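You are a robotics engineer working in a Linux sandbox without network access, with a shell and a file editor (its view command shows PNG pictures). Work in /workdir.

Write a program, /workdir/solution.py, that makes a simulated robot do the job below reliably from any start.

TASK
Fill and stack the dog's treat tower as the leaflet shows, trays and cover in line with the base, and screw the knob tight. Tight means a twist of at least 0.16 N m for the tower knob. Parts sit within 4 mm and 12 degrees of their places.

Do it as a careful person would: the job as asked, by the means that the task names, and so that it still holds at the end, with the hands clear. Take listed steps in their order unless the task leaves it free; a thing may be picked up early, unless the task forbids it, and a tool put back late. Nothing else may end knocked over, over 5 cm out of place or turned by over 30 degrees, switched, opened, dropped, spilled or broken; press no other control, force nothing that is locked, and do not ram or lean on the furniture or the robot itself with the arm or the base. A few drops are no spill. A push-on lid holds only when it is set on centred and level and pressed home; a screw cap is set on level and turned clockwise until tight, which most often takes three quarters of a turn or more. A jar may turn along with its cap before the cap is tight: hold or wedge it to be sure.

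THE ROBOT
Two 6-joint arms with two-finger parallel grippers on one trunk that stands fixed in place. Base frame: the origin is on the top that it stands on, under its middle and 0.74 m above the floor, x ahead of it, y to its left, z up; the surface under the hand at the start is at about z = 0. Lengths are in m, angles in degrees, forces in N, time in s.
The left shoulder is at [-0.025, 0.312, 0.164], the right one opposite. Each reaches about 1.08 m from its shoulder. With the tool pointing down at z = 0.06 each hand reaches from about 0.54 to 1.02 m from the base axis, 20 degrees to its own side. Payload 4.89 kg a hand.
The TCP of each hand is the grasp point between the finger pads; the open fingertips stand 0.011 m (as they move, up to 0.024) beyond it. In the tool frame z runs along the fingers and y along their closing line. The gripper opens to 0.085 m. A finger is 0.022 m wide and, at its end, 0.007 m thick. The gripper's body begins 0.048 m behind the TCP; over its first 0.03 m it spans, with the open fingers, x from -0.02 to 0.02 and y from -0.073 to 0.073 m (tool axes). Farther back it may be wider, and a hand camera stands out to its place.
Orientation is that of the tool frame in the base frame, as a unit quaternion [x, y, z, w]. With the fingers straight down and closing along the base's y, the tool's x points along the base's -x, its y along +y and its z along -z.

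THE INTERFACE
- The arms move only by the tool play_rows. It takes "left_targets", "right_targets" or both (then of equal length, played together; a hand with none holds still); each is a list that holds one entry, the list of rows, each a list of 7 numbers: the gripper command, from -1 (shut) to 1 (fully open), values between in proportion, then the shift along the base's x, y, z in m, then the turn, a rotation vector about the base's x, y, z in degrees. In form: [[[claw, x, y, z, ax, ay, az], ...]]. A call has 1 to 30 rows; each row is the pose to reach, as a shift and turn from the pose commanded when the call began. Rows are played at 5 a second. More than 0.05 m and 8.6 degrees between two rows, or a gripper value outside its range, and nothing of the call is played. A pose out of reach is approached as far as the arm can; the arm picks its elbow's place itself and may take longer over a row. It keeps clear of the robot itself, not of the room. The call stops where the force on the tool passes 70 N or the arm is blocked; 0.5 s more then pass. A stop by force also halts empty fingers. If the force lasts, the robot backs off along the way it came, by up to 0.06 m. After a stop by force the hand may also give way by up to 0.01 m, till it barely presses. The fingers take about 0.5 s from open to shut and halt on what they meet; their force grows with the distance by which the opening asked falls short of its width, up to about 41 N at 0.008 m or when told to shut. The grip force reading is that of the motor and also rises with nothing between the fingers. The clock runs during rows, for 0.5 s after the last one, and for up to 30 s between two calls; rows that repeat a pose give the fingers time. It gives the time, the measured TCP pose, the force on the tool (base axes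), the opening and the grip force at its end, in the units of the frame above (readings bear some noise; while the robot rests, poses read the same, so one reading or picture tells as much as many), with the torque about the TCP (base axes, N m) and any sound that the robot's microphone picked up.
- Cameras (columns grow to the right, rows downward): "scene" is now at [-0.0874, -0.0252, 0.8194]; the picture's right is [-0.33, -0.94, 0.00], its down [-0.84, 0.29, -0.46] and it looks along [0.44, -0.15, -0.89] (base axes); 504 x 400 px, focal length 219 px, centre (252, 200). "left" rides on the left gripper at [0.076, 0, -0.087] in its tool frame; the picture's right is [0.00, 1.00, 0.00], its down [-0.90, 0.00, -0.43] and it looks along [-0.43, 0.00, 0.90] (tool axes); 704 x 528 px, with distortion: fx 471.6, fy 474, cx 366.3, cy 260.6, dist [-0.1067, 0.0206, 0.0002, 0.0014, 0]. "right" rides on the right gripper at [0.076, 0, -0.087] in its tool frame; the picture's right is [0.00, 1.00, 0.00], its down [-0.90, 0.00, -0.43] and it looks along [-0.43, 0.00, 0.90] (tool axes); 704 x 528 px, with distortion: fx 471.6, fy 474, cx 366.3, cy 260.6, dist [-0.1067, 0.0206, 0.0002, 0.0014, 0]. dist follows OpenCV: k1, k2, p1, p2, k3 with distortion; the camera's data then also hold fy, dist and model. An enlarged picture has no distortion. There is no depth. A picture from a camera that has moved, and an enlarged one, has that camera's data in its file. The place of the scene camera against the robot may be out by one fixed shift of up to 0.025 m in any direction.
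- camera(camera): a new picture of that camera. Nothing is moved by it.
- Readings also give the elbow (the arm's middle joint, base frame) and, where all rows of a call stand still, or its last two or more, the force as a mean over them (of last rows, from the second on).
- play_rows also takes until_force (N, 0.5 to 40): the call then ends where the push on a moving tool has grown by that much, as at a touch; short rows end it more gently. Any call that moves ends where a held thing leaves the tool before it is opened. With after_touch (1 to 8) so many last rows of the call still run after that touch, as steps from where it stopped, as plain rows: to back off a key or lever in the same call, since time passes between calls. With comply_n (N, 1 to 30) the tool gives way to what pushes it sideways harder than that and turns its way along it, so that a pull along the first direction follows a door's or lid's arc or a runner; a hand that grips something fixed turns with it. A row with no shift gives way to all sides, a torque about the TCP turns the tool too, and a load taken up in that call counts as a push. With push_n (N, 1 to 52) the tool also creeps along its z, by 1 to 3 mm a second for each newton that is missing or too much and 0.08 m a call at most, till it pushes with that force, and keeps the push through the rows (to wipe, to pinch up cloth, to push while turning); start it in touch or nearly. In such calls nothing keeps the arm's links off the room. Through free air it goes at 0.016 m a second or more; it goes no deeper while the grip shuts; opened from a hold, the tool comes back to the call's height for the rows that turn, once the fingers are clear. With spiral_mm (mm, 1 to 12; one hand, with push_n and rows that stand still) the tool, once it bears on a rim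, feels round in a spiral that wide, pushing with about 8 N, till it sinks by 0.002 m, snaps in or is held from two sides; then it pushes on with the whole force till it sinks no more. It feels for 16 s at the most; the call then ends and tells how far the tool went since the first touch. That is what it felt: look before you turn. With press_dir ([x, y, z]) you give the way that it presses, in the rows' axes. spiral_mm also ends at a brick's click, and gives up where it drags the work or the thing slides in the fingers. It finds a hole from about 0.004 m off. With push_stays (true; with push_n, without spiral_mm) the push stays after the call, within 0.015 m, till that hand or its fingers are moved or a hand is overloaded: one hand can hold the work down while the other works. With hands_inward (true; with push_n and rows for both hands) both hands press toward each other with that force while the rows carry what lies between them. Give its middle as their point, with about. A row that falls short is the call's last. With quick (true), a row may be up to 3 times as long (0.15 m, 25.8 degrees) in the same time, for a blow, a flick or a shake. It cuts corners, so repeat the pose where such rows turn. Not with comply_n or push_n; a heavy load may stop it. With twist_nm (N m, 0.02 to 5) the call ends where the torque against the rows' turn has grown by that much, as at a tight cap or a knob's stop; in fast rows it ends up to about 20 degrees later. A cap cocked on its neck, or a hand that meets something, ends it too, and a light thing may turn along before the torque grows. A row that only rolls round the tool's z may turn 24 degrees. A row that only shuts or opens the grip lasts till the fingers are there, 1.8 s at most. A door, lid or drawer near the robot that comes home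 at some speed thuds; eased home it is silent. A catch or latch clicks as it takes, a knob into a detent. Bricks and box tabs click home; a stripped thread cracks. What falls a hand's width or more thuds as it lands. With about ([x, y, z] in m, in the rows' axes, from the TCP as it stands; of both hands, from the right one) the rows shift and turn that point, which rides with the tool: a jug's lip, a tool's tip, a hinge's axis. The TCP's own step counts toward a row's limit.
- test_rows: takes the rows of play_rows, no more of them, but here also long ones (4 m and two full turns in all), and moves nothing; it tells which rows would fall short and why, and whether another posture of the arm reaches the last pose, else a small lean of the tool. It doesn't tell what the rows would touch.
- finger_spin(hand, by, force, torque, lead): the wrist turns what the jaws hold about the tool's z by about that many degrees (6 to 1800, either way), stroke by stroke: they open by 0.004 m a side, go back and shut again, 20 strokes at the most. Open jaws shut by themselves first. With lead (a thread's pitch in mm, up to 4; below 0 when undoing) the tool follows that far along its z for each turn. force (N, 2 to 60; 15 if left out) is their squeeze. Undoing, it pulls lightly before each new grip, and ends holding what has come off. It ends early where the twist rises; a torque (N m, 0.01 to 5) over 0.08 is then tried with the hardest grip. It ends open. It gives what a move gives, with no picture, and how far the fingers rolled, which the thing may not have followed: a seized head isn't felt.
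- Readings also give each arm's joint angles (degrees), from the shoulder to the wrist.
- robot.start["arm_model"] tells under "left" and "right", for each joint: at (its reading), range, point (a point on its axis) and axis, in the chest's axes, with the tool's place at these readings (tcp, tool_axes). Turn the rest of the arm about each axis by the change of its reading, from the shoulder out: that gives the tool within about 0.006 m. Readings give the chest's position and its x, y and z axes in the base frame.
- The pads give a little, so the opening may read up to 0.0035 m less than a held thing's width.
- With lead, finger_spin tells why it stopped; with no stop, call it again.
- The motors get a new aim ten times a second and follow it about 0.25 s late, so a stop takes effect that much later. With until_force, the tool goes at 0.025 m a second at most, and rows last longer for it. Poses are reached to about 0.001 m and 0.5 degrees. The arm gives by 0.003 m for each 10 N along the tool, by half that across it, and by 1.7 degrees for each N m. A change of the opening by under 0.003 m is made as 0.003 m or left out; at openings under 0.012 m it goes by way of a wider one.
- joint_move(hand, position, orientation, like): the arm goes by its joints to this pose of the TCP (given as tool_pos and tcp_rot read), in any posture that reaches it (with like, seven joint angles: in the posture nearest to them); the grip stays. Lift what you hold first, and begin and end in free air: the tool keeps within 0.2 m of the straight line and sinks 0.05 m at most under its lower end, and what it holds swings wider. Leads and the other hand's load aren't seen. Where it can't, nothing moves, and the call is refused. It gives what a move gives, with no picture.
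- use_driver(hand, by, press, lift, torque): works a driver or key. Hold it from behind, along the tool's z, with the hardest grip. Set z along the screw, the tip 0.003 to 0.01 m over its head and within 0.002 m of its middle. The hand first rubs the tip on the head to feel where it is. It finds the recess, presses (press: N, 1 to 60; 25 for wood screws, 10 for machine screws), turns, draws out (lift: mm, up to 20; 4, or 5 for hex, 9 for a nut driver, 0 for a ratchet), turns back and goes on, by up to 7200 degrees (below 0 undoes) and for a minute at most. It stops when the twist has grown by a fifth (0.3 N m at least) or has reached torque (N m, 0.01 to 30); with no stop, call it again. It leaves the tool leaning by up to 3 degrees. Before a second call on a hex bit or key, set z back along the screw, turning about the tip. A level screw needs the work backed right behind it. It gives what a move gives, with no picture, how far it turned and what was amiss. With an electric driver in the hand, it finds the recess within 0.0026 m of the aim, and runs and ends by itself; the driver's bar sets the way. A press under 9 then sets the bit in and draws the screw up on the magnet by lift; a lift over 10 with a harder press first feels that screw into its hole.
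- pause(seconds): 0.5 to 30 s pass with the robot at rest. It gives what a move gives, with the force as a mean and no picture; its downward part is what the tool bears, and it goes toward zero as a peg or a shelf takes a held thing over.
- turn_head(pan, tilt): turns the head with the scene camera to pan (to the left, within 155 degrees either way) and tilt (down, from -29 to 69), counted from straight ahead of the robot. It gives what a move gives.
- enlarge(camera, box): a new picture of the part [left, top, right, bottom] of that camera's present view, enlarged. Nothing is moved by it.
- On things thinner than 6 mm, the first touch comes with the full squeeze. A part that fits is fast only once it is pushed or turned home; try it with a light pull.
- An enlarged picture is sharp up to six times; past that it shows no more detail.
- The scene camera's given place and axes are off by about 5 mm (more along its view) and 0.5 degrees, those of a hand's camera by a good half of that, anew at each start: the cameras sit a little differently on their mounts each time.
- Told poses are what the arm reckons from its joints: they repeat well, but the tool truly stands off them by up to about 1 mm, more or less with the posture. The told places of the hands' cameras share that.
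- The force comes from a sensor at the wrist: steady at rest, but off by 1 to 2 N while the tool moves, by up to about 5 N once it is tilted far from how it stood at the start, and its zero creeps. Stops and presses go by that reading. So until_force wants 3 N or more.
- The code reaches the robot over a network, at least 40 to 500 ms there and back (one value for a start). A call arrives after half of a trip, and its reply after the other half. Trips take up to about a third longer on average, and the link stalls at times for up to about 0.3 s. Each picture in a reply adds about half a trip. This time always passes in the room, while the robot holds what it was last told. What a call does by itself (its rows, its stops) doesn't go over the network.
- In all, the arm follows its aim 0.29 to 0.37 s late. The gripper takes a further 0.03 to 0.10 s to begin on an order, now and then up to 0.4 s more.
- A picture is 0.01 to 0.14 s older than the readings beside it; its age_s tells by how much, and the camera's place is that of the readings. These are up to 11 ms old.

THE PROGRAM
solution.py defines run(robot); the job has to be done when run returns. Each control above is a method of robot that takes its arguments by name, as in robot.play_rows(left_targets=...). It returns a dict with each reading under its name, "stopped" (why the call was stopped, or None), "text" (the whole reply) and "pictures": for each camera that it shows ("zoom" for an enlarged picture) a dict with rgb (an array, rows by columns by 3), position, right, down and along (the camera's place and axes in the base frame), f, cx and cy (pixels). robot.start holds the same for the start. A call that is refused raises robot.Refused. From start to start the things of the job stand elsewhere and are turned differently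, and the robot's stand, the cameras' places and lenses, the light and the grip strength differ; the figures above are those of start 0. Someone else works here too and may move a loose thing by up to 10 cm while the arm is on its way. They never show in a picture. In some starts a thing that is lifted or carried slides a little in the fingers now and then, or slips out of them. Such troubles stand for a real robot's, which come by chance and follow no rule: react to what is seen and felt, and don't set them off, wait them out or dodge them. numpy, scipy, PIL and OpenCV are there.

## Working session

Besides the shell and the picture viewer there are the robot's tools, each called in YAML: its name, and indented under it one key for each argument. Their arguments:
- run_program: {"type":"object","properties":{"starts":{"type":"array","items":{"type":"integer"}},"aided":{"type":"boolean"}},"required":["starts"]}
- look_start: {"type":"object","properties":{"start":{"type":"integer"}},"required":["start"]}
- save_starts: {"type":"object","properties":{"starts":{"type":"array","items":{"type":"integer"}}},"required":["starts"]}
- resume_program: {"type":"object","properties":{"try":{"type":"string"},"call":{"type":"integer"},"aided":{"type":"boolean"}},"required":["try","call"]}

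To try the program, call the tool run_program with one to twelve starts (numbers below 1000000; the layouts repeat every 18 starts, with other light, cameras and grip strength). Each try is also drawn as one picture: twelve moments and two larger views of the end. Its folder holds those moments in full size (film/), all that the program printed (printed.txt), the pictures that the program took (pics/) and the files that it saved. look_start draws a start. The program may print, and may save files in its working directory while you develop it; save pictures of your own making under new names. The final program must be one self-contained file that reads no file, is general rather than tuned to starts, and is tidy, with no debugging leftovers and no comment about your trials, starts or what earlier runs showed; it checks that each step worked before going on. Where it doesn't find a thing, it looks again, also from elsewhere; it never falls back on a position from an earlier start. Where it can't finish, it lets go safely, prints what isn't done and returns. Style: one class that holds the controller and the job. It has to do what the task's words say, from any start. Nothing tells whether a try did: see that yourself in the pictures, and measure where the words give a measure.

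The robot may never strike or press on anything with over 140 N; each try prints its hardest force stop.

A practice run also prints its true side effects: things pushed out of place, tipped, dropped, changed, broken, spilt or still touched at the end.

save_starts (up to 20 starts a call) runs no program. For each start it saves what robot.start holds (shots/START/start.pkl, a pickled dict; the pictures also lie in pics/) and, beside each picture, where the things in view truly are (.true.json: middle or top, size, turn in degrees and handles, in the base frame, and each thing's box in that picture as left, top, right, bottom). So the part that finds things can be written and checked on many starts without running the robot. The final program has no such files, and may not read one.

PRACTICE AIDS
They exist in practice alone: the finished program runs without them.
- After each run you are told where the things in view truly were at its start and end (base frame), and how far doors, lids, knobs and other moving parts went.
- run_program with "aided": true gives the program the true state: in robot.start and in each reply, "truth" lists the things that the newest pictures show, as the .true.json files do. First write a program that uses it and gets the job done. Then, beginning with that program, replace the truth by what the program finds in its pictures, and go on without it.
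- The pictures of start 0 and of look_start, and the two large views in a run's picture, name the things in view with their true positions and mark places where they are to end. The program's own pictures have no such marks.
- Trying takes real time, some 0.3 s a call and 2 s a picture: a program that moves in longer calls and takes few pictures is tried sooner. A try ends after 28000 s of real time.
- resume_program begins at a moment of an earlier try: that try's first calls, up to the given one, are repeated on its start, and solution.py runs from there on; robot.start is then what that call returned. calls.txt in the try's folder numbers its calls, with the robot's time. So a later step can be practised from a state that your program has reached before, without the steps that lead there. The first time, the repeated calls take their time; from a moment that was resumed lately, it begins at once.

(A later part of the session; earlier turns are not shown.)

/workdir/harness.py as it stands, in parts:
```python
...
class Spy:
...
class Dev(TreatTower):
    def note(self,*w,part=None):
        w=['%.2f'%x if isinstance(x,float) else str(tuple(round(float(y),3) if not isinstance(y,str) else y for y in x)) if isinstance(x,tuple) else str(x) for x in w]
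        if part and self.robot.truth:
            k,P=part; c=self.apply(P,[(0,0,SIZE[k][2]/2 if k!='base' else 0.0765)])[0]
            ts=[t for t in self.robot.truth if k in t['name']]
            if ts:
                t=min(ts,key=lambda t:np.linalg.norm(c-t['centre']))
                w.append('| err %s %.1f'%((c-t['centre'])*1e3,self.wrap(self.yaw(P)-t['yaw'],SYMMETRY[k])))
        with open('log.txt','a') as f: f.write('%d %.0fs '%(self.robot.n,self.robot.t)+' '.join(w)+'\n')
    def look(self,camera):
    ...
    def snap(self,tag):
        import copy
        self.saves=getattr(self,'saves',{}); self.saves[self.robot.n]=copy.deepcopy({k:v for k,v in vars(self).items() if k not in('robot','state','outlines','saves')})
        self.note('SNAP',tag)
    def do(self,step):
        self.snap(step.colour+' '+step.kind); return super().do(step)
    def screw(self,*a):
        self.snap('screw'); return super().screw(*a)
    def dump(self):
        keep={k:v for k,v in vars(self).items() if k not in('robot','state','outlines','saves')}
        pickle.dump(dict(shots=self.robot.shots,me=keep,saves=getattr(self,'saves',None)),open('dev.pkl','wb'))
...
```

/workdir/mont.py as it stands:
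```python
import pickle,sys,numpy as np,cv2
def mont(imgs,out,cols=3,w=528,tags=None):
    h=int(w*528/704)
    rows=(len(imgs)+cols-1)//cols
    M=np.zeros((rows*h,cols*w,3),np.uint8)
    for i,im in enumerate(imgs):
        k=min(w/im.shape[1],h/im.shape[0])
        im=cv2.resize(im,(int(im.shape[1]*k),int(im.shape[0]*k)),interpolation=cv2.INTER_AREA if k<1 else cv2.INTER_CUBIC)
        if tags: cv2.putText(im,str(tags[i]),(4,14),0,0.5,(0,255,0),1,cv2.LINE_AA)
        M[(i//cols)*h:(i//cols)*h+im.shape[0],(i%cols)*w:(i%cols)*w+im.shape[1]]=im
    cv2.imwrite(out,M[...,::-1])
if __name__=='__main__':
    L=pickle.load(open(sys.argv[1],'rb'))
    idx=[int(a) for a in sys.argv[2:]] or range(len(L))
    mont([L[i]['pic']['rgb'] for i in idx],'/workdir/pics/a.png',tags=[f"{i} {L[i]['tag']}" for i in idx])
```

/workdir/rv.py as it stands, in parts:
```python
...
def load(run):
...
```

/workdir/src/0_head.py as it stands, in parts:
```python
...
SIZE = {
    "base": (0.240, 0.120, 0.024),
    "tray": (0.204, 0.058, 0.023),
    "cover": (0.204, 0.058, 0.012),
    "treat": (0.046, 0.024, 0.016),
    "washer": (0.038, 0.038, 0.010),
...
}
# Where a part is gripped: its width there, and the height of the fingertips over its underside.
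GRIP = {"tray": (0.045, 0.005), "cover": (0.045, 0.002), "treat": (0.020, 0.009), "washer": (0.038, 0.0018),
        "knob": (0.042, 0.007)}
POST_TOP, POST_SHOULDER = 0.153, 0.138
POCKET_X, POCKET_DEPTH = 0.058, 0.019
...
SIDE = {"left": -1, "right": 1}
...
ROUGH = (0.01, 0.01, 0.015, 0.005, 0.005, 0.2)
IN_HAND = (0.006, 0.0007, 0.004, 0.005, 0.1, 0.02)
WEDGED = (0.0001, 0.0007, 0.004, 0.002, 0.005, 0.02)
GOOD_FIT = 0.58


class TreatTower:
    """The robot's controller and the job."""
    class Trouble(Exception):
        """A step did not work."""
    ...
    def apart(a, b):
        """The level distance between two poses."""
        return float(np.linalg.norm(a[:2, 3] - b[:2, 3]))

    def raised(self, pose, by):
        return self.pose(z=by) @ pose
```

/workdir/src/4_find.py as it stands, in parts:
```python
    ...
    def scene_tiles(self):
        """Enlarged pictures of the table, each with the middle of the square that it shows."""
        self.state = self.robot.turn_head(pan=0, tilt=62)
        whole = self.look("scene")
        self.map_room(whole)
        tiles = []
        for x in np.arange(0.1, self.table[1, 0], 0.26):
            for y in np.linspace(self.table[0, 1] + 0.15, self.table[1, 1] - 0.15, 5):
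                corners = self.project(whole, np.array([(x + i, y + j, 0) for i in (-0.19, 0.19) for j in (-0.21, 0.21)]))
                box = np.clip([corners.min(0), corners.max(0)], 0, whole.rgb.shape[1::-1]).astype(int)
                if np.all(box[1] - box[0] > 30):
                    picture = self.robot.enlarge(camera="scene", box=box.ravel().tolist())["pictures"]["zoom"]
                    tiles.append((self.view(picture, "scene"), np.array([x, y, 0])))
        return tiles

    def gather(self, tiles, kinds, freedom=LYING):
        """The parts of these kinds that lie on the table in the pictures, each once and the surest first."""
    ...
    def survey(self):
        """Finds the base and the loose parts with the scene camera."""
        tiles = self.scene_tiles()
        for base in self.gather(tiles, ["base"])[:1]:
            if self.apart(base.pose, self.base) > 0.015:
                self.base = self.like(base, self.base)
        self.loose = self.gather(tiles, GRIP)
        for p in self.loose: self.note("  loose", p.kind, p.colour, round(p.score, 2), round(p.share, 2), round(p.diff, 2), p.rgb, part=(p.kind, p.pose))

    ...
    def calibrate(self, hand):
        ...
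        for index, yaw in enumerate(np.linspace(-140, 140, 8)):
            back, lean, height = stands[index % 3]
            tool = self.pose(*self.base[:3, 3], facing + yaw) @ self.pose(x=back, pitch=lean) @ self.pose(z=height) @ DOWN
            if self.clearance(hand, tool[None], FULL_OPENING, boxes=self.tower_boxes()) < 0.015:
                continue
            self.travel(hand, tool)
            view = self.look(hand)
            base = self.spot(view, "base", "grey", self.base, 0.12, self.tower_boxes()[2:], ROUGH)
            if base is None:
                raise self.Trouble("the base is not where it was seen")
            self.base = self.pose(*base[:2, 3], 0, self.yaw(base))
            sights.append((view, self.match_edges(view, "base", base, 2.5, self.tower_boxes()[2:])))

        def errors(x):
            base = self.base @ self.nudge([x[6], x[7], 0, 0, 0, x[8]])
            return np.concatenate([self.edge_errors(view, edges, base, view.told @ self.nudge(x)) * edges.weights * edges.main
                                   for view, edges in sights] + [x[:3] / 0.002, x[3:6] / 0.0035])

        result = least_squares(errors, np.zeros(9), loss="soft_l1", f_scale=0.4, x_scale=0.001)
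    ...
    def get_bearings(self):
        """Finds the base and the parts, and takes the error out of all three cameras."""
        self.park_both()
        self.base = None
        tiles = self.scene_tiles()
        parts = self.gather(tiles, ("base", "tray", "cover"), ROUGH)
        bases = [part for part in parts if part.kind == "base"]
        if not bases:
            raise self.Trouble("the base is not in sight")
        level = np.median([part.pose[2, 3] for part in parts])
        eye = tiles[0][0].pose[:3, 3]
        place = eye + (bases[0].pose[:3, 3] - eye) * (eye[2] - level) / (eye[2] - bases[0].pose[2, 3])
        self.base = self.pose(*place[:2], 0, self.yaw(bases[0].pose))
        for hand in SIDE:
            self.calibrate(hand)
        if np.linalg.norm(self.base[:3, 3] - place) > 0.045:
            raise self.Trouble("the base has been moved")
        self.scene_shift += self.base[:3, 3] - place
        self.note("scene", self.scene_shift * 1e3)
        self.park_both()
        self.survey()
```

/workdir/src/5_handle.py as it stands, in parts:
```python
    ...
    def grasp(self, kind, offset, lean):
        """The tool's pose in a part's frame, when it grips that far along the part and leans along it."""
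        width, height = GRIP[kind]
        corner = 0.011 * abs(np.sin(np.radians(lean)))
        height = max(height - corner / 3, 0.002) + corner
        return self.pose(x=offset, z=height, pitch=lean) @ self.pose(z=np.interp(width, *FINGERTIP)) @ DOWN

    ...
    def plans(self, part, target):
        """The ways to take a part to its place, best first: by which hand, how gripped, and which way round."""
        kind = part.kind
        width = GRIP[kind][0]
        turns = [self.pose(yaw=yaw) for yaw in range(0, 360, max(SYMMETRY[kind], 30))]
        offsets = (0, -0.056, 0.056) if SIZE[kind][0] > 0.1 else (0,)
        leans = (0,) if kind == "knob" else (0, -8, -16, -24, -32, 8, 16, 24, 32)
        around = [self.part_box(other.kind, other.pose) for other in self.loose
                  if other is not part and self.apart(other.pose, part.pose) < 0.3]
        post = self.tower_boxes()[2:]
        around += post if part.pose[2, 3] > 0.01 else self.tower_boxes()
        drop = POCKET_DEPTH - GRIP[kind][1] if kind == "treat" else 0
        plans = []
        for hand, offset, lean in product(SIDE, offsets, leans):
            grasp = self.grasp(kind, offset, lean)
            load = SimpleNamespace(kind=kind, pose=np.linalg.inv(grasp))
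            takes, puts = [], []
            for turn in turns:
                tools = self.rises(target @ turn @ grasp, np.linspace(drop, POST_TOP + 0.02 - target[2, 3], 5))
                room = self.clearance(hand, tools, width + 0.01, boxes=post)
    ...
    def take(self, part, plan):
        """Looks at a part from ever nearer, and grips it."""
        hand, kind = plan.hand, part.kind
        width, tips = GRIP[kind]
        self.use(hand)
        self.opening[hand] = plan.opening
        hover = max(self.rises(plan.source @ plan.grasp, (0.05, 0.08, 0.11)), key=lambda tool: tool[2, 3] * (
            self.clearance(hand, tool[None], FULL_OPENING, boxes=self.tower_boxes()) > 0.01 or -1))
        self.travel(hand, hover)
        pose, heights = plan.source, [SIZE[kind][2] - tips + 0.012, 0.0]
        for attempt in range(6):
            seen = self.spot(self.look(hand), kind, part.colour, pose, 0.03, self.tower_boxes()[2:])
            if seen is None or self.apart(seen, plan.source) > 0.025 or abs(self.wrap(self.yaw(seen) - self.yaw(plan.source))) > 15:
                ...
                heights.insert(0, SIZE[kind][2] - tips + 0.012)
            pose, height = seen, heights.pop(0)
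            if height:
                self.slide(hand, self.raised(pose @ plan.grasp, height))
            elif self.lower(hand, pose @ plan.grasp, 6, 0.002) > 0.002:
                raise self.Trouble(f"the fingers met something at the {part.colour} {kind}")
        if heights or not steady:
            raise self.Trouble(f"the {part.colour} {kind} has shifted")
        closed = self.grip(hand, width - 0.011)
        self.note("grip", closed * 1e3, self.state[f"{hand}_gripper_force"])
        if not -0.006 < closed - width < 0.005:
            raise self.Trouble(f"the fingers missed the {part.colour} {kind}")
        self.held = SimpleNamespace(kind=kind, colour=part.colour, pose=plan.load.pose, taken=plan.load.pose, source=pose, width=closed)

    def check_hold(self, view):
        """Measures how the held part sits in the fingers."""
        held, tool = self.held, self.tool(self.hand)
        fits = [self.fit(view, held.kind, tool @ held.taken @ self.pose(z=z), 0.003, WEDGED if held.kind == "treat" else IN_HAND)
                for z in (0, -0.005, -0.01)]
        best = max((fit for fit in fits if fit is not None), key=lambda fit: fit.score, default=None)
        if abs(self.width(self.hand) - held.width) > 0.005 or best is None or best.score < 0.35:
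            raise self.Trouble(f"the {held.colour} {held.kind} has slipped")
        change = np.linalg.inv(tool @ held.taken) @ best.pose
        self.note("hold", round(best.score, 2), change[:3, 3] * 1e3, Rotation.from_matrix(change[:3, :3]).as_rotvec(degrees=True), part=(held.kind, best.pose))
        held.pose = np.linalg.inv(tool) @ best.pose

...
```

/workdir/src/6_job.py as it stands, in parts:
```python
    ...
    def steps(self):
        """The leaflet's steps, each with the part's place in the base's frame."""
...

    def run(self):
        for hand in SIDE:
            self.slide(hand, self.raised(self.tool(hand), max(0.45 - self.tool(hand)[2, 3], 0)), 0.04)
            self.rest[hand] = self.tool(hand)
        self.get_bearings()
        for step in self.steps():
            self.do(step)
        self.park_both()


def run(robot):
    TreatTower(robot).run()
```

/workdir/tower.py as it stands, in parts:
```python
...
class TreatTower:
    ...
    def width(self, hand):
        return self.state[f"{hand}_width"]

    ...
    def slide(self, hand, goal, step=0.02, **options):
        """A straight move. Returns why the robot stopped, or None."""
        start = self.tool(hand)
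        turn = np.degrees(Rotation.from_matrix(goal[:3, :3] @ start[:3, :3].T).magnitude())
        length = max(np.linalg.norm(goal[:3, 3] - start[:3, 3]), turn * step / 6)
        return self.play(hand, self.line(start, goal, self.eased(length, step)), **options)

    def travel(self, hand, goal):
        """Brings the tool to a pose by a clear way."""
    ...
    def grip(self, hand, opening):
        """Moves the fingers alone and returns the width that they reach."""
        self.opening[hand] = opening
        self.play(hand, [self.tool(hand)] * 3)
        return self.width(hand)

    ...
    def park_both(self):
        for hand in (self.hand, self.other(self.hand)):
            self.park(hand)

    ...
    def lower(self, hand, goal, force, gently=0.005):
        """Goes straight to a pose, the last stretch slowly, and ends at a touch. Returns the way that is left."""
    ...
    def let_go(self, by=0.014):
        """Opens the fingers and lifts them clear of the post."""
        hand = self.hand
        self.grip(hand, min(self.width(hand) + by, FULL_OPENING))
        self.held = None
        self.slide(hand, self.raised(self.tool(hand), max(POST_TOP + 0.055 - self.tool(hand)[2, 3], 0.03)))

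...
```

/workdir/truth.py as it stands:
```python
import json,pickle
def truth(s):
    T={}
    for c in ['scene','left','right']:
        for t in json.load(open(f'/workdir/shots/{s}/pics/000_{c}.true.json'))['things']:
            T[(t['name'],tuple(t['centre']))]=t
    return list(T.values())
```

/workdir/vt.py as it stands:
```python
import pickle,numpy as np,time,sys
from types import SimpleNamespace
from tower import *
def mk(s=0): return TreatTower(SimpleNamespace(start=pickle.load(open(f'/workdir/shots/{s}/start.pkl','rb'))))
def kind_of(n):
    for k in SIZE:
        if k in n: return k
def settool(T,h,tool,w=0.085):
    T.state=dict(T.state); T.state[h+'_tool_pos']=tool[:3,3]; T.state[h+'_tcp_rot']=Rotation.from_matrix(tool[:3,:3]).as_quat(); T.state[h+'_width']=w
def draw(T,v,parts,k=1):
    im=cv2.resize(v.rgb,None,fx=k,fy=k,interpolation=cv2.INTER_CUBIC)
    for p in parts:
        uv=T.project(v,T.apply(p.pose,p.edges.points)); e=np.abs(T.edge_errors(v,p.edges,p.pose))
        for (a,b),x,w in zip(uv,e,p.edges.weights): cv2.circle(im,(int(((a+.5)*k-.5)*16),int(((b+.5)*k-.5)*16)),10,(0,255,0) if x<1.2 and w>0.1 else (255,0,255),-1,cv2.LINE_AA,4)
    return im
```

```bash
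cd /workdir && cat build.sh pm.py rv.py && ls runs | tail -5 && cat runs/015*/log.txt | cut -c1-200 | head -20 && nproc
```

```text
cd /workdir; cat src/*.py > tower.py
import sys,glob,cv2
from mont import mont
d=glob.glob(f'/workdir/runs/{sys.argv[1]}*')[0]
F=sorted(glob.glob(d+'/pics/*.png'))
a=sys.argv[2:]
if a[0].startswith('-'): F=F[int(a[0]):]
elif ':' in a[0]: lo,hi=map(int,a[0].split(':')); F=[f for f in F if lo<=int(f.split('/')[-1].split('_')[0])<=hi and 'zoom' not in f]
else: F=[f for f in F if int(f.split('/')[-1].split('_')[0]) in map(int,a)]
n=len(F); cols=2 if n<=4 else 3 if n<=9 else 4
mont([cv2.imread(f)[...,::-1].copy() for f in F],'/workdir/pics/a.png',cols,1500//cols,[f.split('/')[-1] for f in F])
from vt import *
import glob,json
from mont import mont
def load(run):
    d=glob.glob(f'/workdir/runs/{run}*')[0]; D=pickle.load(open(d+'/dev.pkl','rb'))
    T=mk(0); vars(T).update(D['me'])
    F=[f for f in sorted(glob.glob(d+'/pics/*.png'),key=lambda f:int(f.split('/')[-1].split('_')[0])) if 'zoom' not in f and '/000_' not in f]
    J=[(f,np.array(json.load(open(f[:-3]+'json'))['position'])) for f in F]
    i=0
    for s in D['shots']:
        while np.linalg.norm(J[i][1]-s['told'][:3,3])>2e-4 or s['camera'] not in J[i][0]: i+=1
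        s['file']=J[i][0]; i=min(i+1,len(J)-1)
    return T,D['shots']
def view(T,s):
    rgb=cv2.imread(s['file'])[...,::-1].copy(); m=s['matrix']; t=s['told']
    v=T.view(dict(rgb=rgb,right=t[:3,0],down=t[:3,1],along=t[:3,2],position=t[:3,3],f=m[0,0],fy=m[1,1],cx=m[0,2],cy=m[1,2],dist=s['dist']),'scene')
    v.pose=s['pose']; v.fingers=s['fingers']; T.base=s['base']; T.height=s['height']
    return v
def crop(T,v,p,k=4,w=130,h=100):
    u,c=T.project(v,T.apply(p.pose,[(0,0,SIZE[p.kind][2]/2)]))[0].astype(int); im=draw(T,v,[p],k)
    return im[max(0,k*(c-h)):k*(c+h),max(0,k*(u-w)):k*(u+w)]
011_start5
012_start7
013_start7
014_start7
015_start7
39 68s calib left 8 [ 0.1 -1.9 -1.7] [-0.1  0.1 -0. ] 0.68
58 111s calib right 8 [-1.6  0.3 -1.2] [-0.1 -0.3 -0.4] 0.43
58 111s Traceback (most recent call last):
  File "solution.py", line 41, in run
    try: T.run()
         ~~~~~^^
  File "/workdir/tower.py", line 992, in run
    self.get_bearings()
    ~~~~~~~~~~~~~~~~~^^
  File "/workdir/tower.py", line 746, in get_bearings
    raise self.Trouble("the base has been moved")
tower.TreatTower.Trouble: the base has been moved

2
```

```bash
cd /workdir && cat runs/014*/log.txt | cut -c1-200 | grep -v loose | head -70
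```

```text
39 70s calib left 8 [ 0.7 -2.3 -1.8] [-0.1 -0.1 -0.1] 0.49
58 113s calib right 8 [-1.8  0.2 -1.4] [-0.1 -0.2 -0.4] 0.47
58 113s scene [-11.3 -10.1  -9.4]
77 123s plan blue tray ('right', -0.056, -16.0, 0.02, 0.016)
79 161s seen [-1.  -0.3 -0. ] 0.04 | err [ 0.8 -0.1 -0.5] 0.2
81 164s seen [ 0.3 -0.2  0.1] 0.03 | err [ 1.   0.3 -0.4] 0.2
82 167s lower  [-0.2 -0.  -0.2] [-0.4, 0.1, 0.5]
83 167s seen [ 0.1 -0.1  0.1] -0.10 | err [ 1.   0.4 -0.3] 0.1
84 169s grip 45.20 37.30
86 171s hold 0.87 [-0.2 -0.5 -0.1] [-0.   0.1 -0. ] | err [0.2 0.1 0.7] 0.3
88 175s base [-0.5  0.6 -0. ] -0.12 | err [ 0.8 -0.4 -0.5] 0.3
90 178s hold 0.86 [ 0.  -0.2 -0.3] [0.  0.1 0.1] | err [ 0.7  0.3 -0.3] -0.5
93 190s lower  [0.5 0.3 2. ] [-0.7, -0.5, 5.2]
96 195s placed [ 0.3 -0.6  0. ] -0.18 | err [ 0.5 -0.1 -0.5] 0.1
96 195s plan beige treat ('right', 0.0, -16.0, 0.015, 0.016)
98 197s seen [ 0.3 -0.2 -0. ] 0.37 | err [ 0.5 -0.3 -0. ] 0.6
100 200s seen [0.1 0.2 0. ] 0.11 | err [ 0.3 -0.1 -0. ] 0.7
101 202s lower  [-0.1  0.7  0.3] [-0.1, 0.3, 0.4]
102 202s seen [ 0.2  0.  -0. ] 0.07 | err [ 0.2  0.1 -0. ] 0.7
103 204s grip 18.50 33.50
105 206s hold 0.63 [-0.  -0.2 -1.2] [ 0.  -0.1  0.2] | err [ 0.   1.  -1.5] 0.7
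107 209s base [ 0.4 -0.5  0. ] 0.11 | err [ 1.3 -0.  -0.5] 0.4
109 210s hold 0.63 [-0.  -0.  -1.5] [-0.  -0.  -0.1] | err [ 0.1  1.6 -0.7] 0.1
112 214s hold 0.63 [-0.   0.  -1.1] [-0.  -0.  -0.2] | err [-0.2  1.1 -0.8] -0.0
112 214s tray 0.72 [-0.1 -0.2  0. ] | err [ 0.5 -0.2 -0.5] 0.1
114 218s lower  [0.1 0.1 0.3] [-0.2, 0.5, 0.1]
117 222s placed [-0.2 -1.9  0. ] 1.73 | err [ 0.6 -0.2  0. ] 0.2
117 222s plan beige treat ('right', 0.0, 24.0, 0.02, 0.016)
119 226s seen [-0.2  0.4  0. ] -0.15 | err [-0.1 -0.5  0. ] 0.3
121 228s seen [ 0.2 -0.4  0. ] -0.14 | err [ 0.3 -0.5  0. ] 0.1
122 231s lower  [-0.3 -0.1 -0.2] [-0.6, -1.4, -0.3]
123 231s seen [-0.1  0.1  0. ] -0.27 | err [ 0.2 -0.5  0. ] -0.1
124 232s grip 21.50 37.70
126 234s hold 0.86 [ 0.1 -0.4 -1.4] [ 0.   0.1 -0.3] | err [ 0.4  0.3 -1.4] -0.0
128 238s base [-0.1 -0.4  0. ] -0.01 | err [ 1.7 -0.1 -0.5] 0.4
130 240s hold 0.67 [-0.  -0.5 -1.4] [ 0.  -0.1 -0.1] | err [ 0.6  0.6 -1.4] 0.5
133 244s hold 0.57 [-0.  -0.1 -2. ] [-0.  -0.1 -0.4] | err [ 0.9  0.2 -2.1] 0.2
133 244s tray 0.83 [-0.5  0.2  0. ] | err [ 0.6 -0.6 -0.5] 0.3
135 248s lower  [ 0.4  0.1 -0.5] [-1.0, -1.7, -0.1]
138 252s placed [ 1.7 -0.8  0. ] -0.28 | err [ 1.2 -0.5  0. ] 0.1
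138 252s plan yellow tray ('right', -0.056, -16.0, 0.02, 0.016)
140 255s seen [-0.2  0.5  0. ] -0.13 | err [ 0.7 -0.5 -0.5] -0.3
142 258s seen [0.1 0.2 0.1] 0.00 | err [ 0.6 -0.3 -0.4] -0.3
143 261s lower  [ 0.1  0.4 -0.1] [0.2, -0.1, 0.0]
144 261s seen [ 0.1 -0.1  0.1] 0.02 | err [ 0.7 -0.2 -0.3] -0.3
145 263s grip 45.20 38.10
147 265s hold 0.84 [ 0.5 -0.1 -0.4] [ 0.1 -0.   0.3] | err [ 0.9  0.5 -0.5] -0.2
149 270s Traceback (most recent call last):
  File "solution.py", line 33, in run
    try: T.run()
         ~~~~~^^
  File "/workdir/tower.py", line 994, in run
    self.do(step)
    ~~~~~~~^^^^^^
  File "/workdir/tower.py", line 963, in do
    place = self.carry(plan)
  File "/workdir/tower.py", line 888, in carry
    self.sight_base(view, over())
    ~~~~~~~~~~~~~~~^^^^^^^^^^^^^^
  File "/workdir/tower.py", line 872, in sight_base
    raise self.Trouble("the tower is not where it was seen")
tower.TreatTower.Trouble: the tower is not where it was seen
```

```bash
cd /workdir && python - <<'E'
import re
p='src/4_find.py'; s=open(p).read()
s=s.replace('''        self.park_both()
        self.base = None
        tiles = self.scene_tiles()
''','''        self.park_both()
        self.base, self.scene_shift = None, np.zeros(3)
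        tiles = self.scene_tiles()
''')
s=s.replace('''        if np.linalg.norm(self.base[:3, 3] - place) > 0.045:
            raise self.Trouble("the base has been moved")
        self.scene_shift += self.base[:3, 3] - place
        self.note("scene", self.scene_shift * 1e3)
        self.park_both()
        self.survey()
''','''        measured = self.base
        self.scene_shift = measured[:3, 3] - place
        self.note("scene", self.scene_shift * 1e3)
        self.survey()
        if self.base is not measured or np.linalg.norm(self.scene_shift) > 0.045:
            raise self.Trouble("the base has been moved")
''')
s=s.replace('''        tiles = self.scene_tiles()
        for base in self.gather(tiles, ["base"])[:1]:
            if self.apart(base.pose, self.base) > 0.015:''','''        self.park_both()
        tiles = self.scene_tiles()
        for base in self.gather(tiles, ["base"])[:1]:
            if self.apart(base.pose, self.base) > 0.008:''')
s=s.replace('''        self.state = self.robot.turn_head(pan=0, tilt=62)
        whole''','''        whole''')
s=s.replace('''            if base is None:
                raise self.Trouble("the base is not where it was seen")
''','''            if base is None or (sights and self.apart(base, self.base) > 0.02):
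                raise self.Trouble("the base is not where it was seen")
''')
open(p,'w').write(s)
p='src/6_job.py'; s=open(p).read()
s=s[:s.index('    def run(self):')]+'''    def withdraw(self):
        """Lifts the working hand straight up, clear of the post. It sets down what it holds, where that was taken."""
        hand = self.hand
        if self.held is not None and self.width(hand) > self.held.width - 0.005:
            self.slide(hand, self.raised(self.tool(hand), max(POST_TOP + 0.02 - (self.tool(hand) @ self.held.pose)[2, 3], 0)), 0.01)
            tool = self.held.source @ np.linalg.inv(self.held.pose)
            self.travel(hand, self.raised(tool, 0.045))
            self.lower(hand, self.raised(tool, -0.002), 4)
        self.let_go()

    def persist(self, action, *arguments):
        """Does an action, and tries it anew after a trouble."""
        for tries_left in reversed(range(TRIES)):
            try:
                return action(*arguments)
            except (self.Trouble, self.robot.Refused) as trouble:
                self.note("TROUBLE", trouble)
                self.withdraw()
                if not tries_left:
                    raise
                if arguments:
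                    self.survey()

    def run(self):
        self.state = self.robot.turn_head(pan=0, tilt=62)
        for hand in SIDE:
            self.slide(hand, self.raised(self.tool(hand), max(0.45 - self.tool(hand)[2, 3], 0)), 0.04)
            self.rest[hand] = self.tool(hand)
        self.persist(self.get_bearings)
        for step in self.steps():
            self.persist(self.do, step)
        self.park_both()


def run(robot):
    TreatTower(robot).run()
'''
open(p,'w').write(s)
p='src/0_head.py'; s=open(p).read()
s=s.replace("GOOD_FIT = 0.58\n","GOOD_FIT = 0.58\nTRIES = 3\n")
open(p,'w').write(s)
E
sh build.sh; cp harness.py solution.py; python -c "import tower"
```

```text
(no output)
```

run_program:
  starts: [7]
  aided: true

```text
start 7: the program ran to its end; ended at 515 s after 270 calls; force stops 0; side effects: treat red on the floor; treat red is still touched; picture: runs/016_start7/film.png
truly, at the start (base frame, m): tower base middle [0.333, 0.122, 0.077], turned -92.0 degrees; blue swing tray middle [0.371, -0.152, 0.012], turned -82.0 degrees; beige bone treat middle [0.222, 0.065, 0.008], turned -90.0 degrees; beige bone treat middle [0.161, -0.039, 0.008], turned -121.0 degrees; yellow swing tray middle [0.183, 0.301, 0.012], turned 68.0 degrees; red bone treat middle [0.286, -0.222, 0.008], turned -121.0 degrees; red bone treat middle [0.572, -0.09, 0.008], turned 85.0 degrees; purple swing tray middle [0.486, -0.308, 0.012], turned -3.0 degrees; green bone treat middle [0.459, -0.166, 0.008], turned 21.0 degrees; green bone treat middle [0.468, -0.225, 0.008], turned -140.0 degrees; teal swing tray middle [0.339, 0.38, 0.012], turned -85.0 degrees; brown bone treat middle [0.266, -0.108, 0.008], turned 24.0 degrees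; brown bone treat middle [0.492, 0.056, 0.008], turned -36.0 degrees; orange tower cover middle [0.566, 0.47, 0.006], turned -172.0 degrees; thick washer middle [0.465, 0.242, 0.005], turned -180.0 degrees; tower knob middle [0.522, 0.135, 0.014], turned -68.0 degrees
truly, at the end (base frame, m): tower base middle [0.385, 0.106, 0.077], turned -94.0 degrees; blue swing tray middle [0.385, 0.105, 0.036], turned -94.0 degrees; beige bone treat middle [0.389, 0.163, 0.036], turned -94.0 degrees; beige bone treat middle [0.381, 0.044, 0.036], turned 87.0 degrees; yellow swing tray middle [0.384, 0.106, 0.059], turned 81.0 degrees; red bone treat middle [0.581, -0.091, 0.184], turned 87.0 degrees; purple swing tray middle [0.486, -0.308, 0.012], turned -3.0 degrees; green bone treat middle [0.459, -0.166, 0.008], turned 21.0 degrees; green bone treat middle [0.468, -0.225, 0.008], turned -140.0 degrees; teal swing tray middle [0.339, 0.38, 0.012], turned -85.0 degrees; brown bone treat middle [0.266, -0.108, 0.008], turned 24.0 degrees; brown bone treat middle [0.492, 0.056, 0.008], turned -36.0 degrees; orange tower cover middle [0.566, 0.47, 0.006], turned -172.0 degrees; thick washer middle [0.465, 0.242, 0.005], turned -180.0 degrees; tower knob middle [0.522, 0.135, 0.014], turned -68.0 degrees; leaflet middle [0.678, 0.167, 0.133], turned -92.0 degrees
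tower.TreatTower.Trouble: the tray is not where it was put
```

```bash
cd /workdir; cat runs/016*/log.txt | cut -c1-170 | grep -v loose | tail -75 | head -68
```

```text
144 268s seen [0.1 0.2 0. ] 0.16 | err [ 0.6 -0.6  0. ] 0.3
145 271s lower  [-0.  -0.1  0.3] [-0.6, -1.5, -0.1]
146 271s seen [ 0.1 -0.1  0. ] -0.02 | err [ 0.5 -0.8  0.1] 0.3
147 272s grip 18.20 33.80
149 274s hold 0.81 [-0.   0.1 -0.9] [-0.  -0.2 -0.6] | err [ 0.4 -1.4 -0.4] -0.2
151 278s base [-0.2 -0.1  0. ] 0.02 | err [ 0.6 -0.6 -0.5] -0.1
153 279s hold 0.75 [-0.  -0.1 -1.1] [ 0.  -0.1 -1.2] | err [ 0.4 -1.5 -0.9] -1.7
156 283s hold 0.82 [-0.  -0.  -0.9] [ 0.  -0.1 -0.7] | err [-0.2 -1.2 -0.1] -0.6
156 283s tray 0.77 [-1. -0.  0.] | err [ 0.6 -0.6 -0.5] 0.1
158 287s lower  [-0.  -0.2  0. ] [-1.1, -1.3, -0.5]
161 291s placed [-0.8 -0.4  0. ] 0.41 | err [ 1.1 -0.6  0. ] 0.3
161 291s SNAP yellow tray
161 291s plan yellow tray ('right', -0.056, -16.0, 0.02, 0.016)
163 297s seen [ 0.4  1.2 -0. ] -0.17 | err [ 0.7 -0.1 -0.5] -0.3
165 299s seen [-0.2 -0.3  0. ] -0.02 | err [ 1.  -0.4 -0.5] -0.3
166 303s lower  [0.4 0.5 0.5] [-0.3, 0.3, -0.3]
167 303s seen [ 0.5 -0.   0.1] 0.04 | err [ 1.2  0.1 -0.4] -0.3
168 304s grip 45.20 37.90
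170 306s hold 0.84 [ 0.3 -0.6 -0.9] [ 0.1 -0.   0.1] | err [ 0.8  0.6 -0.3] -0.2
172 311s base [ 0.1  0.1 -0. ] -0.02 | err [ 0.6 -0.5 -0.5] -0.1
174 313s hold 0.83 [-0.1 -0.8 -0.9] [0.1 0.1 0.2] | err [0.5 0.9 0.4] -0.2
177 324s lower  [0.2 0.4 2.1] [-0.3, -0.4, 5.3]
180 328s placed [0.2 0.3 0.1] -0.02 | err [ 0.3 -0.3 -0.4] -0.1
180 328s SNAP red treat
180 328s plan red treat ('right', 0.0, 0.0, 0.02, 0.016)
183 337s seen [1.8 0.9 0. ] 0.00 | err [ 0.5 -0.4  0. ] -0.0
185 339s seen [0.2 0.1 0. ] 0.41 | err [ 0.5 -0.7  0. ] 0.4
186 341s lower  [-0.2  0.6  0.1] [-0.4, -0.5, 0.1]
187 341s seen [-0.   0.2  0. ] -0.09 | err [ 0.7 -0.7  0. ] 0.3
188 343s grip 18.50 31.20
190 345s hold 0.94 [ 0.  -0.2  0.2] [-0.   0.1  0.4] | err [ 1.  -0.2  0.6] -0.4
192 351s base [0.1 0.  0. ] 0.01 | err [ 0.5 -0.4 -0.5] -0.1
194 353s hold 0.91 [ 0.  -0.1  0.7] [-0.   0.1  0.5] | err [1.  0.1 1.3] -1.0
197 356s hold 0.91 [ 0.  -0.2  0.5] [0.  0.1 0.4] | err [0.5 0.2 0.6] -1.1
197 356s tray 0.92 [3.  0.2 0. ] | err [ 0.5  2.6 -0.5] -0.2
199 360s lower  [0.4 0.1 0.1] [-0.4, -0.3, -0.2]
202 364s TROUBLE the red treat is not in its place
222 378s SNAP red treat
222 378s plan red treat ('right', 0.0, 0.0, 0.02, 0.016)
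225 420s seen [ 1.8  1.5 -0. ] 0.43 | err [ 0.9 -0.5 -0. ] 0.3
227 422s seen [ 0.2 -0.2  0. ] 0.56 | err [ 0.7 -0.7  0. ] 0.9
228 424s lower stopped in row 5 ( [ 0.4  0.4 13.4] [0.0, -0.2, 1.1]
228 424s TROUBLE the fingers met something at the red treat
248 439s SNAP red treat
248 439s plan red treat ('right', 0.0, 0.0, 0.02, 0.016)
251 481s seen [1.8 1.5 0. ] 0.38 | err [ 0.4 -0.3  0. ] -0.7
253 484s seen [ 0.1 -0.2 -0. ] 0.42 | err [ 0.2 -0.4 -0. ] -0.2
254 486s lower  [ 0.4 -0.8  0.6] [-0.6, -1.1, -0.2]
255 486s seen [ 0.1 -0.   0. ] -0.13 | err [ 0.1 -0.6  0. ] -0.4
256 488s grip 18.20 26.60
258 490s hold 0.76 [-0.   0.3 -0.2] [-0.  -0.  -0.7] | err [-0.4  0.2  0. ] -1.8
260 494s base [-0.1  0.3  0. ] 0.01 | err [ 0.2 -0.5 -0.5] -0.1
262 496s hold 0.83 [-0.   0.4  0.9] [-0.  -0.  -0.6] | err [-0.3  0.6  0.8] -0.9
265 500s hold 0.83 [0.  0.4 0.2] [-0.  -0.  -0.3] | err [-0.4 -0.2  0.3] -1.1
265 500s TROUBLE the tray is not where it was put
268 511s lower stopped in row 18  [ 0.1 -0.1  2.8] [-0.8, -1.0, 0.5]
270 515s Traceback (most recent call last):
  File "solution.py", line 41, in run
    try: T.run()
         ~~~~~^^
  File "/workdir/tower.py", line 1019, in run
    self.persist(self.do, step)
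    ~~~~~~~~~~~~^^^^^^^^^^^^^^^
  File "/workdir/tower.py", line 1003, in persist
    return action(*arguments)
  File "solution.py", line 33, in do
    self.snap(step.colour+' '+step.kind); return super().do(step)
                                                 ~~~~~~~~~~^^^^^^
```

View /workdir/runs/016_start7/film.png

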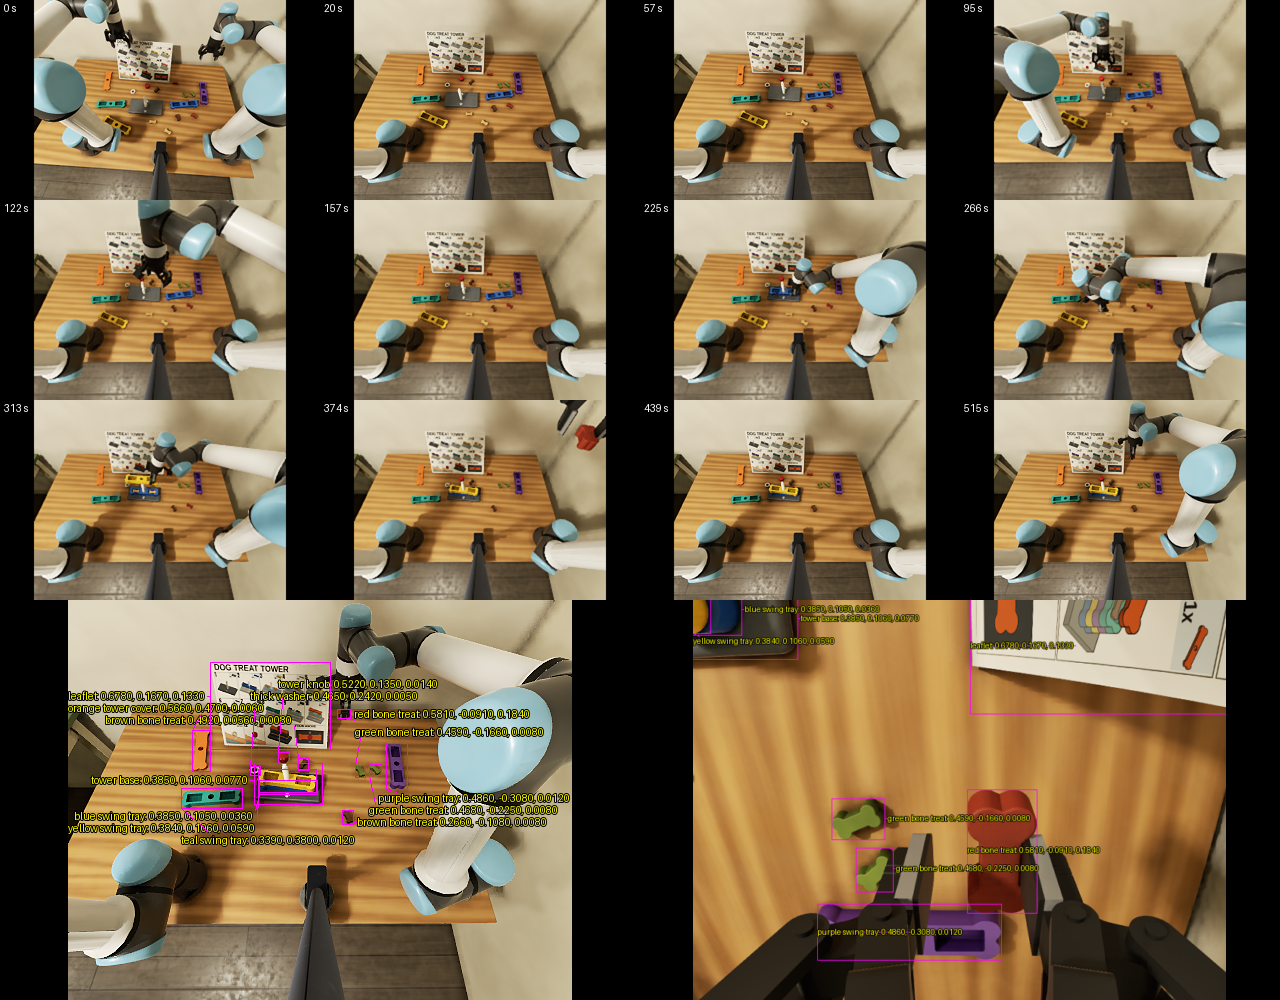

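```bash
cd /workdir
python - <<'E'
p='src/0_head.py'; s=open(p).read()
s=s.replace('''# Where a part is gripped: its width there, and the height of the fingertips over its underside.
GRIP = {"tray": (0.045, 0.005), "cover": (0.045, 0.002), "treat": (0.020, 0.009), "washer": (0.038, 0.0018),
        "knob": (0.042, 0.007)}
''','''# Where a part is gripped: its width there, the fingertips' height over its underside, and the places along it.
# A treat is taken by a pair of lobes, since its waist would wedge on the pads.
GRIP = {
    "tray": (0.045, 0.006, (0, -0.054, 0.054)),
    "cover": (0.045, 0.002, (0, -0.054, 0.054)),
    "treat": (0.024, 0.007, (-0.014, 0.014)),
    "washer": (0.038, 0.002, (0,)),
    "knob": (0.042, 0.007, (0,)),
}
''')
s=s.replace('''IN_HAND = (0.006, 0.0007, 0.004, 0.005, 0.1, 0.02)
WEDGED = (0.0001, 0.0007, 0.004, 0.002, 0.005, 0.02)
''','''IN_HAND = (0.006, 0.001, 0.004, 0.005, 0.1, 0.04)
''')
open(p,'w').write(s)
p='src/5_handle.py'; s=open(p).read()
s=s.replace('''        width, height = GRIP[kind]
        corner = 0.011 * abs(np.sin(np.radians(lean)))
        height = max(height - corner / 3, 0.002) + corner
''','''        width, height, _ = GRIP[kind]
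        height = max(height, 0.002 + 0.011 * abs(np.sin(np.radians(lean))))
''')
s=s.replace('''        width = GRIP[kind][0]
''','''        width, tips, offsets = GRIP[kind]
''')
s=s.replace('''        offsets = (0, -0.056, 0.056) if SIZE[kind][0] > 0.1 else (0,)
''','')
s=s.replace("POCKET_DEPTH - GRIP[kind][1] if","POCKET_DEPTH - tips if")
s=s.replace("        width, tips = GRIP[kind]\n","        width, tips, _ = GRIP[kind]\n")
s=s.replace('WEDGED if held.kind == "treat" else IN_HAND','IN_HAND')
s=s.replace("self.grip(hand, width - 0.011)","self.grip(hand, width - 0.008)")
open(p,'w').write(s)

p='harness.py'; s=open(p).read()
s=s[:s.index("def run(robot):")]+'''def run(robot):
    T=Dev(Spy(robot))
    try:
        if robot.start['time_s']>1:
            import glob
            r,n=open('/workdir/resume.txt').read().split()[:2]
            D=pickle.load(open(glob.glob(f'/workdir/runs/{r}*/dev.pkl')[0],'rb'))
            T.robot.n=int(n); vars(T).update(D['saves'][int(n)]); T.resumed()
        else: T.run()
    except Exception: 
        T.note(traceback.format_exc()); print(traceback.format_exc().splitlines()[-1])
    T.dump()
'''
s=s.replace('''        self.snap(step.colour+' '+step.kind); return super().do(step)
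''','''        self.index=[(s.kind,s.colour,tuple(s.place[:3,3])) for s in self.steps()].index((step.kind,step.colour,tuple(step.place[:3,3])))
        self.snap(step.colour+' '+step.kind); return super().do(step)
    def resumed(self):
        for step in self.steps()[self.index:]: self.persist(self.do,step)
        self.park_both()
''')
s=s.replace("        with open('log.txt','a') as f: f.write('%d %.0fs '%(self.robot.n,self.robot.t)","        with open('log.txt','a') as f: f.write('%d %.0fs c%.0f '%(self.robot.n,self.robot.t,time.process_time())")
s=s.replace("        self.snap('screw'); return","        self.snap('screw'); return")
open(p,'w').write(s)
E
sh build.sh; cp harness.py solution.py; ls runs/016*/pics | wc -l; sed -n 1,12p runs/016*/calls.txt | cut -c1-150; cat p1.py
```

```text
296
1 1.1 s turn_head
2 2.8 s play_rows
3 4.9 s play_rows
4 11.7 s play_rows
5 12.6 s play_rows
6 19.4 s play_rows
7 20.3 s play_rows
8 20.4 s camera
9 20.7 s enlarge
10 20.8 s enlarge
11 21.0 s enlarge
12 21.1 s enlarge
from vt import *
from truth import truth
import sys
for s in map(int,sys.argv[1:]):
    T=mk(s); TR=truth(s)
    for h in SIDE: T.rest[h]=T.park_pose(h)
    T.loose=[]
    for t in TR:
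        k=kind_of(t['name']); P=T.pose(*t['centre'][:2],0,t['yaw'])
        if k=='base': T.base=P
        elif k=='leaflet': T.leaflet=P@T.pose(y=-0.075)
        elif k: T.loose.append(SimpleNamespace(kind=k,colour={'washer':'white','knob':'red'}.get(k,t['name'].split()[0]),pose=P))
    out=[]; t0=time.time()
    if T.base is None: print(s,'no base'); continue
    for st in T.steps():
        try: part=T.find(st)
        except T.Trouble: out.append('?'); part=None
        if part:
            try:
                p=T.choose(part,T.base@st.place); T.hand=p.hand; i=p.info
                out.append(f"{i[0][0]}{i[1]*1e3:.0f}/{i[2]}:{i[3]*1e3:.0f},{i[4]*1e3:.0f}")
            except T.Trouble as e: out.append(f'FAIL {part.colour} {part.kind} {part.pose[:2,3]} {len(T.plans(part,T.base@st.place))}')
            T.loose=[q for q in T.loose if q is not part]
        if st.kind!='treat': T.height=st.place[2,3]+SIZE[st.kind][2]
    print(s,' '.join(out),'%.0fs'%(time.time()-t0))
```

```bash
cd /workdir && timeout 560 python p1.py 7 0 5 9 11 6 15
```

```text
7 r-54/-16:20,15 r-14/-8:12,16 r14/16:20,16 r-54/-16:20,16 r-14/0:20,16 r-14/0:20,16 r-54/-8:20,16 r-14/0:8,16 r-14/0:20,16 l-54/0:20,16 l-14/0:20,16 l14/0:20,16 l-54/0:20,16 l0/0:20,11 l0/0:20,16 7s
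0 r54/32:20,16 r-14/-8:20,16 l-14/-8:20,16 l-54/-16:20,16 l-14/0:20,16 r14/0:20,15 ? r-14/0:20,16 r-14/0:20,16 l-54/0:20,16 l-14/0:20,16 l-14/0:20,16 l-54/0:20,16 l0/0:20,11 l0/0:20,16 6s
5 r-54/-16:20,15 r-14/-8:20,16 r-14/-8:18,16 r-54/-16:20,16 r-14/0:20,16 r14/8:13,16 r-54/-8:20,16 r-14/-32:14,16 r-14/0:20,16 r-54/0:20,16 r-14/0:20,16 r-14/0:20,16 l-54/0:20,16 l0/0:20,11 l0/0:20,16 7s
9 r-54/-16:20,15 r-14/-8:20,16 l-14/-8:20,16 r-54/-16:20,16 l-14/0:20,16 ? l-54/-8:20,16 r-14/0:20,16 r-14/0:16,16 r-54/0:20,16 r-14/0:13,16 r-14/0:20,16 l-54/0:20,16 l0/-32:17,11 l0/0:20,16 6s
11 r-54/-16:20,15 r-14/-8:20,16 r-14/-8:20,16 r-54/-16:20,16 r-14/0:20,16 r-14/0:20,16 r-54/-8:20,16 l-14/-16:19,16 l-14/-8:15,16 l-54/0:20,16 r-14/0:20,16 r-14/0:20,16 l-54/0:20,16 l0/0:20,11 l0/0:20,16 6s
6 r-54/-16:20,15 r-14/-8:20,11 r14/16:10,16 r-54/-16:20,16 r-14/0:20,16 r14/16:20,16 r-54/-8:20,16 r-14/0:20,16 r-14/-8:19,16 r-54/0:20,16 r-14/0:20,16 r-14/0:20,16 r-54/0:20,16 r0/0:20,11 r0/0:20,16 6s
15 r-54/-16:20,15 r-14/-8:20,16 r14/16:20,14 r-54/-16:20,16 r-14/0:20,16 r-14/0:20,16 r54/16:20,16 r-14/0:20,16 r-14/0:20,16 r-54/0:20,16 r-14/-16:20,16 r-14/0:20,16 r-54/0:20,16 r0/0:20,11 r0/0:20,16 6s
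```

run_program:
  starts: [7]
  aided: true

```text
start 7: the program ran to its end; ended at 812 s after 382 calls; force stops 0; side effects: none; picture: runs/017_start7/film.png
truly, at the start (base frame, m): tower base middle [0.333, 0.122, 0.077], turned -92.0 degrees; blue swing tray middle [0.371, -0.152, 0.012], turned -82.0 degrees; beige bone treat middle [0.222, 0.065, 0.008], turned -90.0 degrees; beige bone treat middle [0.161, -0.039, 0.008], turned -121.0 degrees; yellow swing tray middle [0.183, 0.301, 0.012], turned 68.0 degrees; red bone treat middle [0.286, -0.222, 0.008], turned -121.0 degrees; red bone treat middle [0.572, -0.09, 0.008], turned 85.0 degrees; purple swing tray middle [0.486, -0.308, 0.012], turned -3.0 degrees; green bone treat middle [0.459, -0.166, 0.008], turned 21.0 degrees; green bone treat middle [0.468, -0.225, 0.008], turned -140.0 degrees; teal swing tray middle [0.339, 0.38, 0.012], turned -85.0 degrees; brown bone treat middle [0.266, -0.108, 0.008], turned 24.0 degrees; brown bone treat middle [0.492, 0.056, 0.008], turned -36.0 degrees; orange tower cover middle [0.566, 0.47, 0.006], turned -172.0 degrees; thick washer middle [0.465, 0.242, 0.005], turned -180.0 degrees; tower knob middle [0.522, 0.135, 0.014], turned -68.0 degrees
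truly, at the end (base frame, m): tower base middle [0.333, 0.123, 0.077], turned -92.0 degrees; blue swing tray middle [0.333, 0.123, 0.036], turned -92.0 degrees; yellow swing tray middle [0.333, 0.123, 0.059], turned 88.0 degrees; purple swing tray middle [0.333, 0.123, 0.082], turned 89.0 degrees; teal swing tray middle [0.333, 0.123, 0.105], turned -91.0 degrees; orange tower cover middle [0.333, 0.123, 0.122], turned -92.0 degrees; thick washer middle [0.333, 0.123, 0.133], turned 173.0 degrees; tower knob middle [0.333, 0.123, 0.153], turned -46.0 degrees
```

```bash
cd /workdir; cat runs/017*/log.txt | cut -c1-150 | grep -E "SNAP|TROUBLE|placed|grip|lower stopped" ; tail -22 runs/017*/log.txt | cut -c1-900
```

```text
76 120s c55 SNAP blue tray
83 165s c56 grip 45.20 37.40
95 190s c57 placed [ 0.1 -0.8  0. ] 0.07 | err [ 0.7 -0.1 -0.5] 0.4
95 190s c57 SNAP beige treat
102 200s c58 grip 22.80 32.70
117 224s c58 placed [-1.8 -0.3  0. ] 0.07 | err [1.  0.5 0. ] 0.5
117 224s c58 SNAP beige treat
124 233s c59 grip 22.80 32.20
138 252s c60 placed [2.8 0.7 0. ] -2.50 | err [ 0.6 -1.2  0. ] -0.1
138 252s c60 SNAP yellow tray
145 266s c61 grip 45.20 37.00
154 286s c61 lower stopped in row 10  [0.1 0.5 2.2] [-0.7, 1.0, 0.0]
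157 290s c61 placed [ 0.5 -0.6  0.1] -0.26 | err [ 1.   0.5 -0.4] 0.2
157 290s c61 SNAP red treat
164 300s c62 grip 22.80 32.00
178 320s c63 placed [-2.4 -1.   0. ] -0.91 | err [1.1 0.3 0. ] 0.6
178 320s c63 SNAP red treat
185 331s c64 grip 22.80 32.20
199 350s c64 placed [-1.8 -1.6  0. ] 0.91 | err [0.7 0.1 0. ] 0.4
199 350s c64 SNAP purple tray
206 364s c65 grip 45.20 37.00
219 389s c66 placed [0.3 0.3 0. ] -0.02 | err [ 1.   0.2 -0.5] -0.5
219 389s c66 SNAP green treat
226 400s c67 grip 22.80 32.10
240 420s c68 placed [-3.   0.2  0. ] -1.61 | err [ 0.7 -0.1  0. ] -0.2
240 420s c68 SNAP green treat
247 431s c68 grip 22.80 32.20
261 451s c69 placed [-3.1  1.3  0. ] 1.69 | err [ 0.7 -0.1  0. ] 0.1
261 451s c69 SNAP teal tray
270 473s c70 grip 45.20 37.00
281 494s c71 placed [-0.6  0.   0. ] 0.18 | err [-0.7 -0.4 -0.5] -0.1
281 494s c71 SNAP brown treat
288 506s c72 grip 22.80 31.90
302 526s c72 placed [-3.5 -0.   0. ] -0.38 | err [-0.5  0.8  0. ] -0.0
302 526s c72 SNAP brown treat
309 539s c73 grip 22.80 32.60
323 558s c74 placed [-0.7  0.2  0. ] -0.61 | err [-1.4 -0.3  0. ] -0.2
323 558s c74 SNAP orange cover
330 570s c75 grip 45.20 37.30
342 593s c75 placed [-1.3  0.3  0. ] -0.14 | err [-1.2 -0.3  0. ] 0.6
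342 593s c75 SNAP white washer
349 604s c77 grip 37.60 37.00
360 622s c77 placed [-0.3 -0.1  0. ] 0.07 | err [-1.2  0.7  0. ] -0.5
360 622s c77 SNAP red knob
367 634s c78 grip 41.60 36.70
374 644s c78 SNAP screw
375 647s c78 lower stopped in row 11  [-1.4 -0.1  9.1] [-3.8, 0.1, 1.9]
left_gripper_force: 0.0
right_gripper_force: 0.0
left_gripper_force: 0.1
right_gripper_force: 0.2
left_gripper_force: 0.0
right_gripper_force: 0.0
left_contact_force: [0.1, 0.0, 0.8]
left_mean force: [0.2, 0.18, 1.09]
left_ft_torque: [-0.02, 0.01, 0.01]
left_width: 0.062
left_gripper_force: 0.0
left_joint angles: [28.1, -10.5, 0.0, 126.5, 117.0, 90.3, -92.1]
left_elbow: [-0.012, 0.45, 0.582]
right_tool_pos: [-0.0623, -0.2375, 0.6997]
right_tcp_rot: [-0.67, 0.742, -0.001, 0.001]
right_contact_force: [-0.8, 0.3, 0.4]
right_mean force: [-0.71, 0.14, 0.17]
right_ft_torque: [-0.03, -0.14, -0.02]
right_width: 0.0373
right_gripper_force: 0.0
right_joint angles: [86.6, -10.7, 0.0, 33.9, 23.1, 90.2, 2.4]
right_elbow: [0.0479, -0.499, 0.5821]
chest position: [0.0, -0.0, 0.1638]
chest axes: [[1.0, 0.0, 0.0], [0.0, 1.0, 0.0], [0.0, 0.0, 1.0]]
head pan, tilt: [-0.1, 62.0]
fingers rolled: 129.0
strokes: 3
stopped: the twist at the wrist rose to the torque asked for
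```

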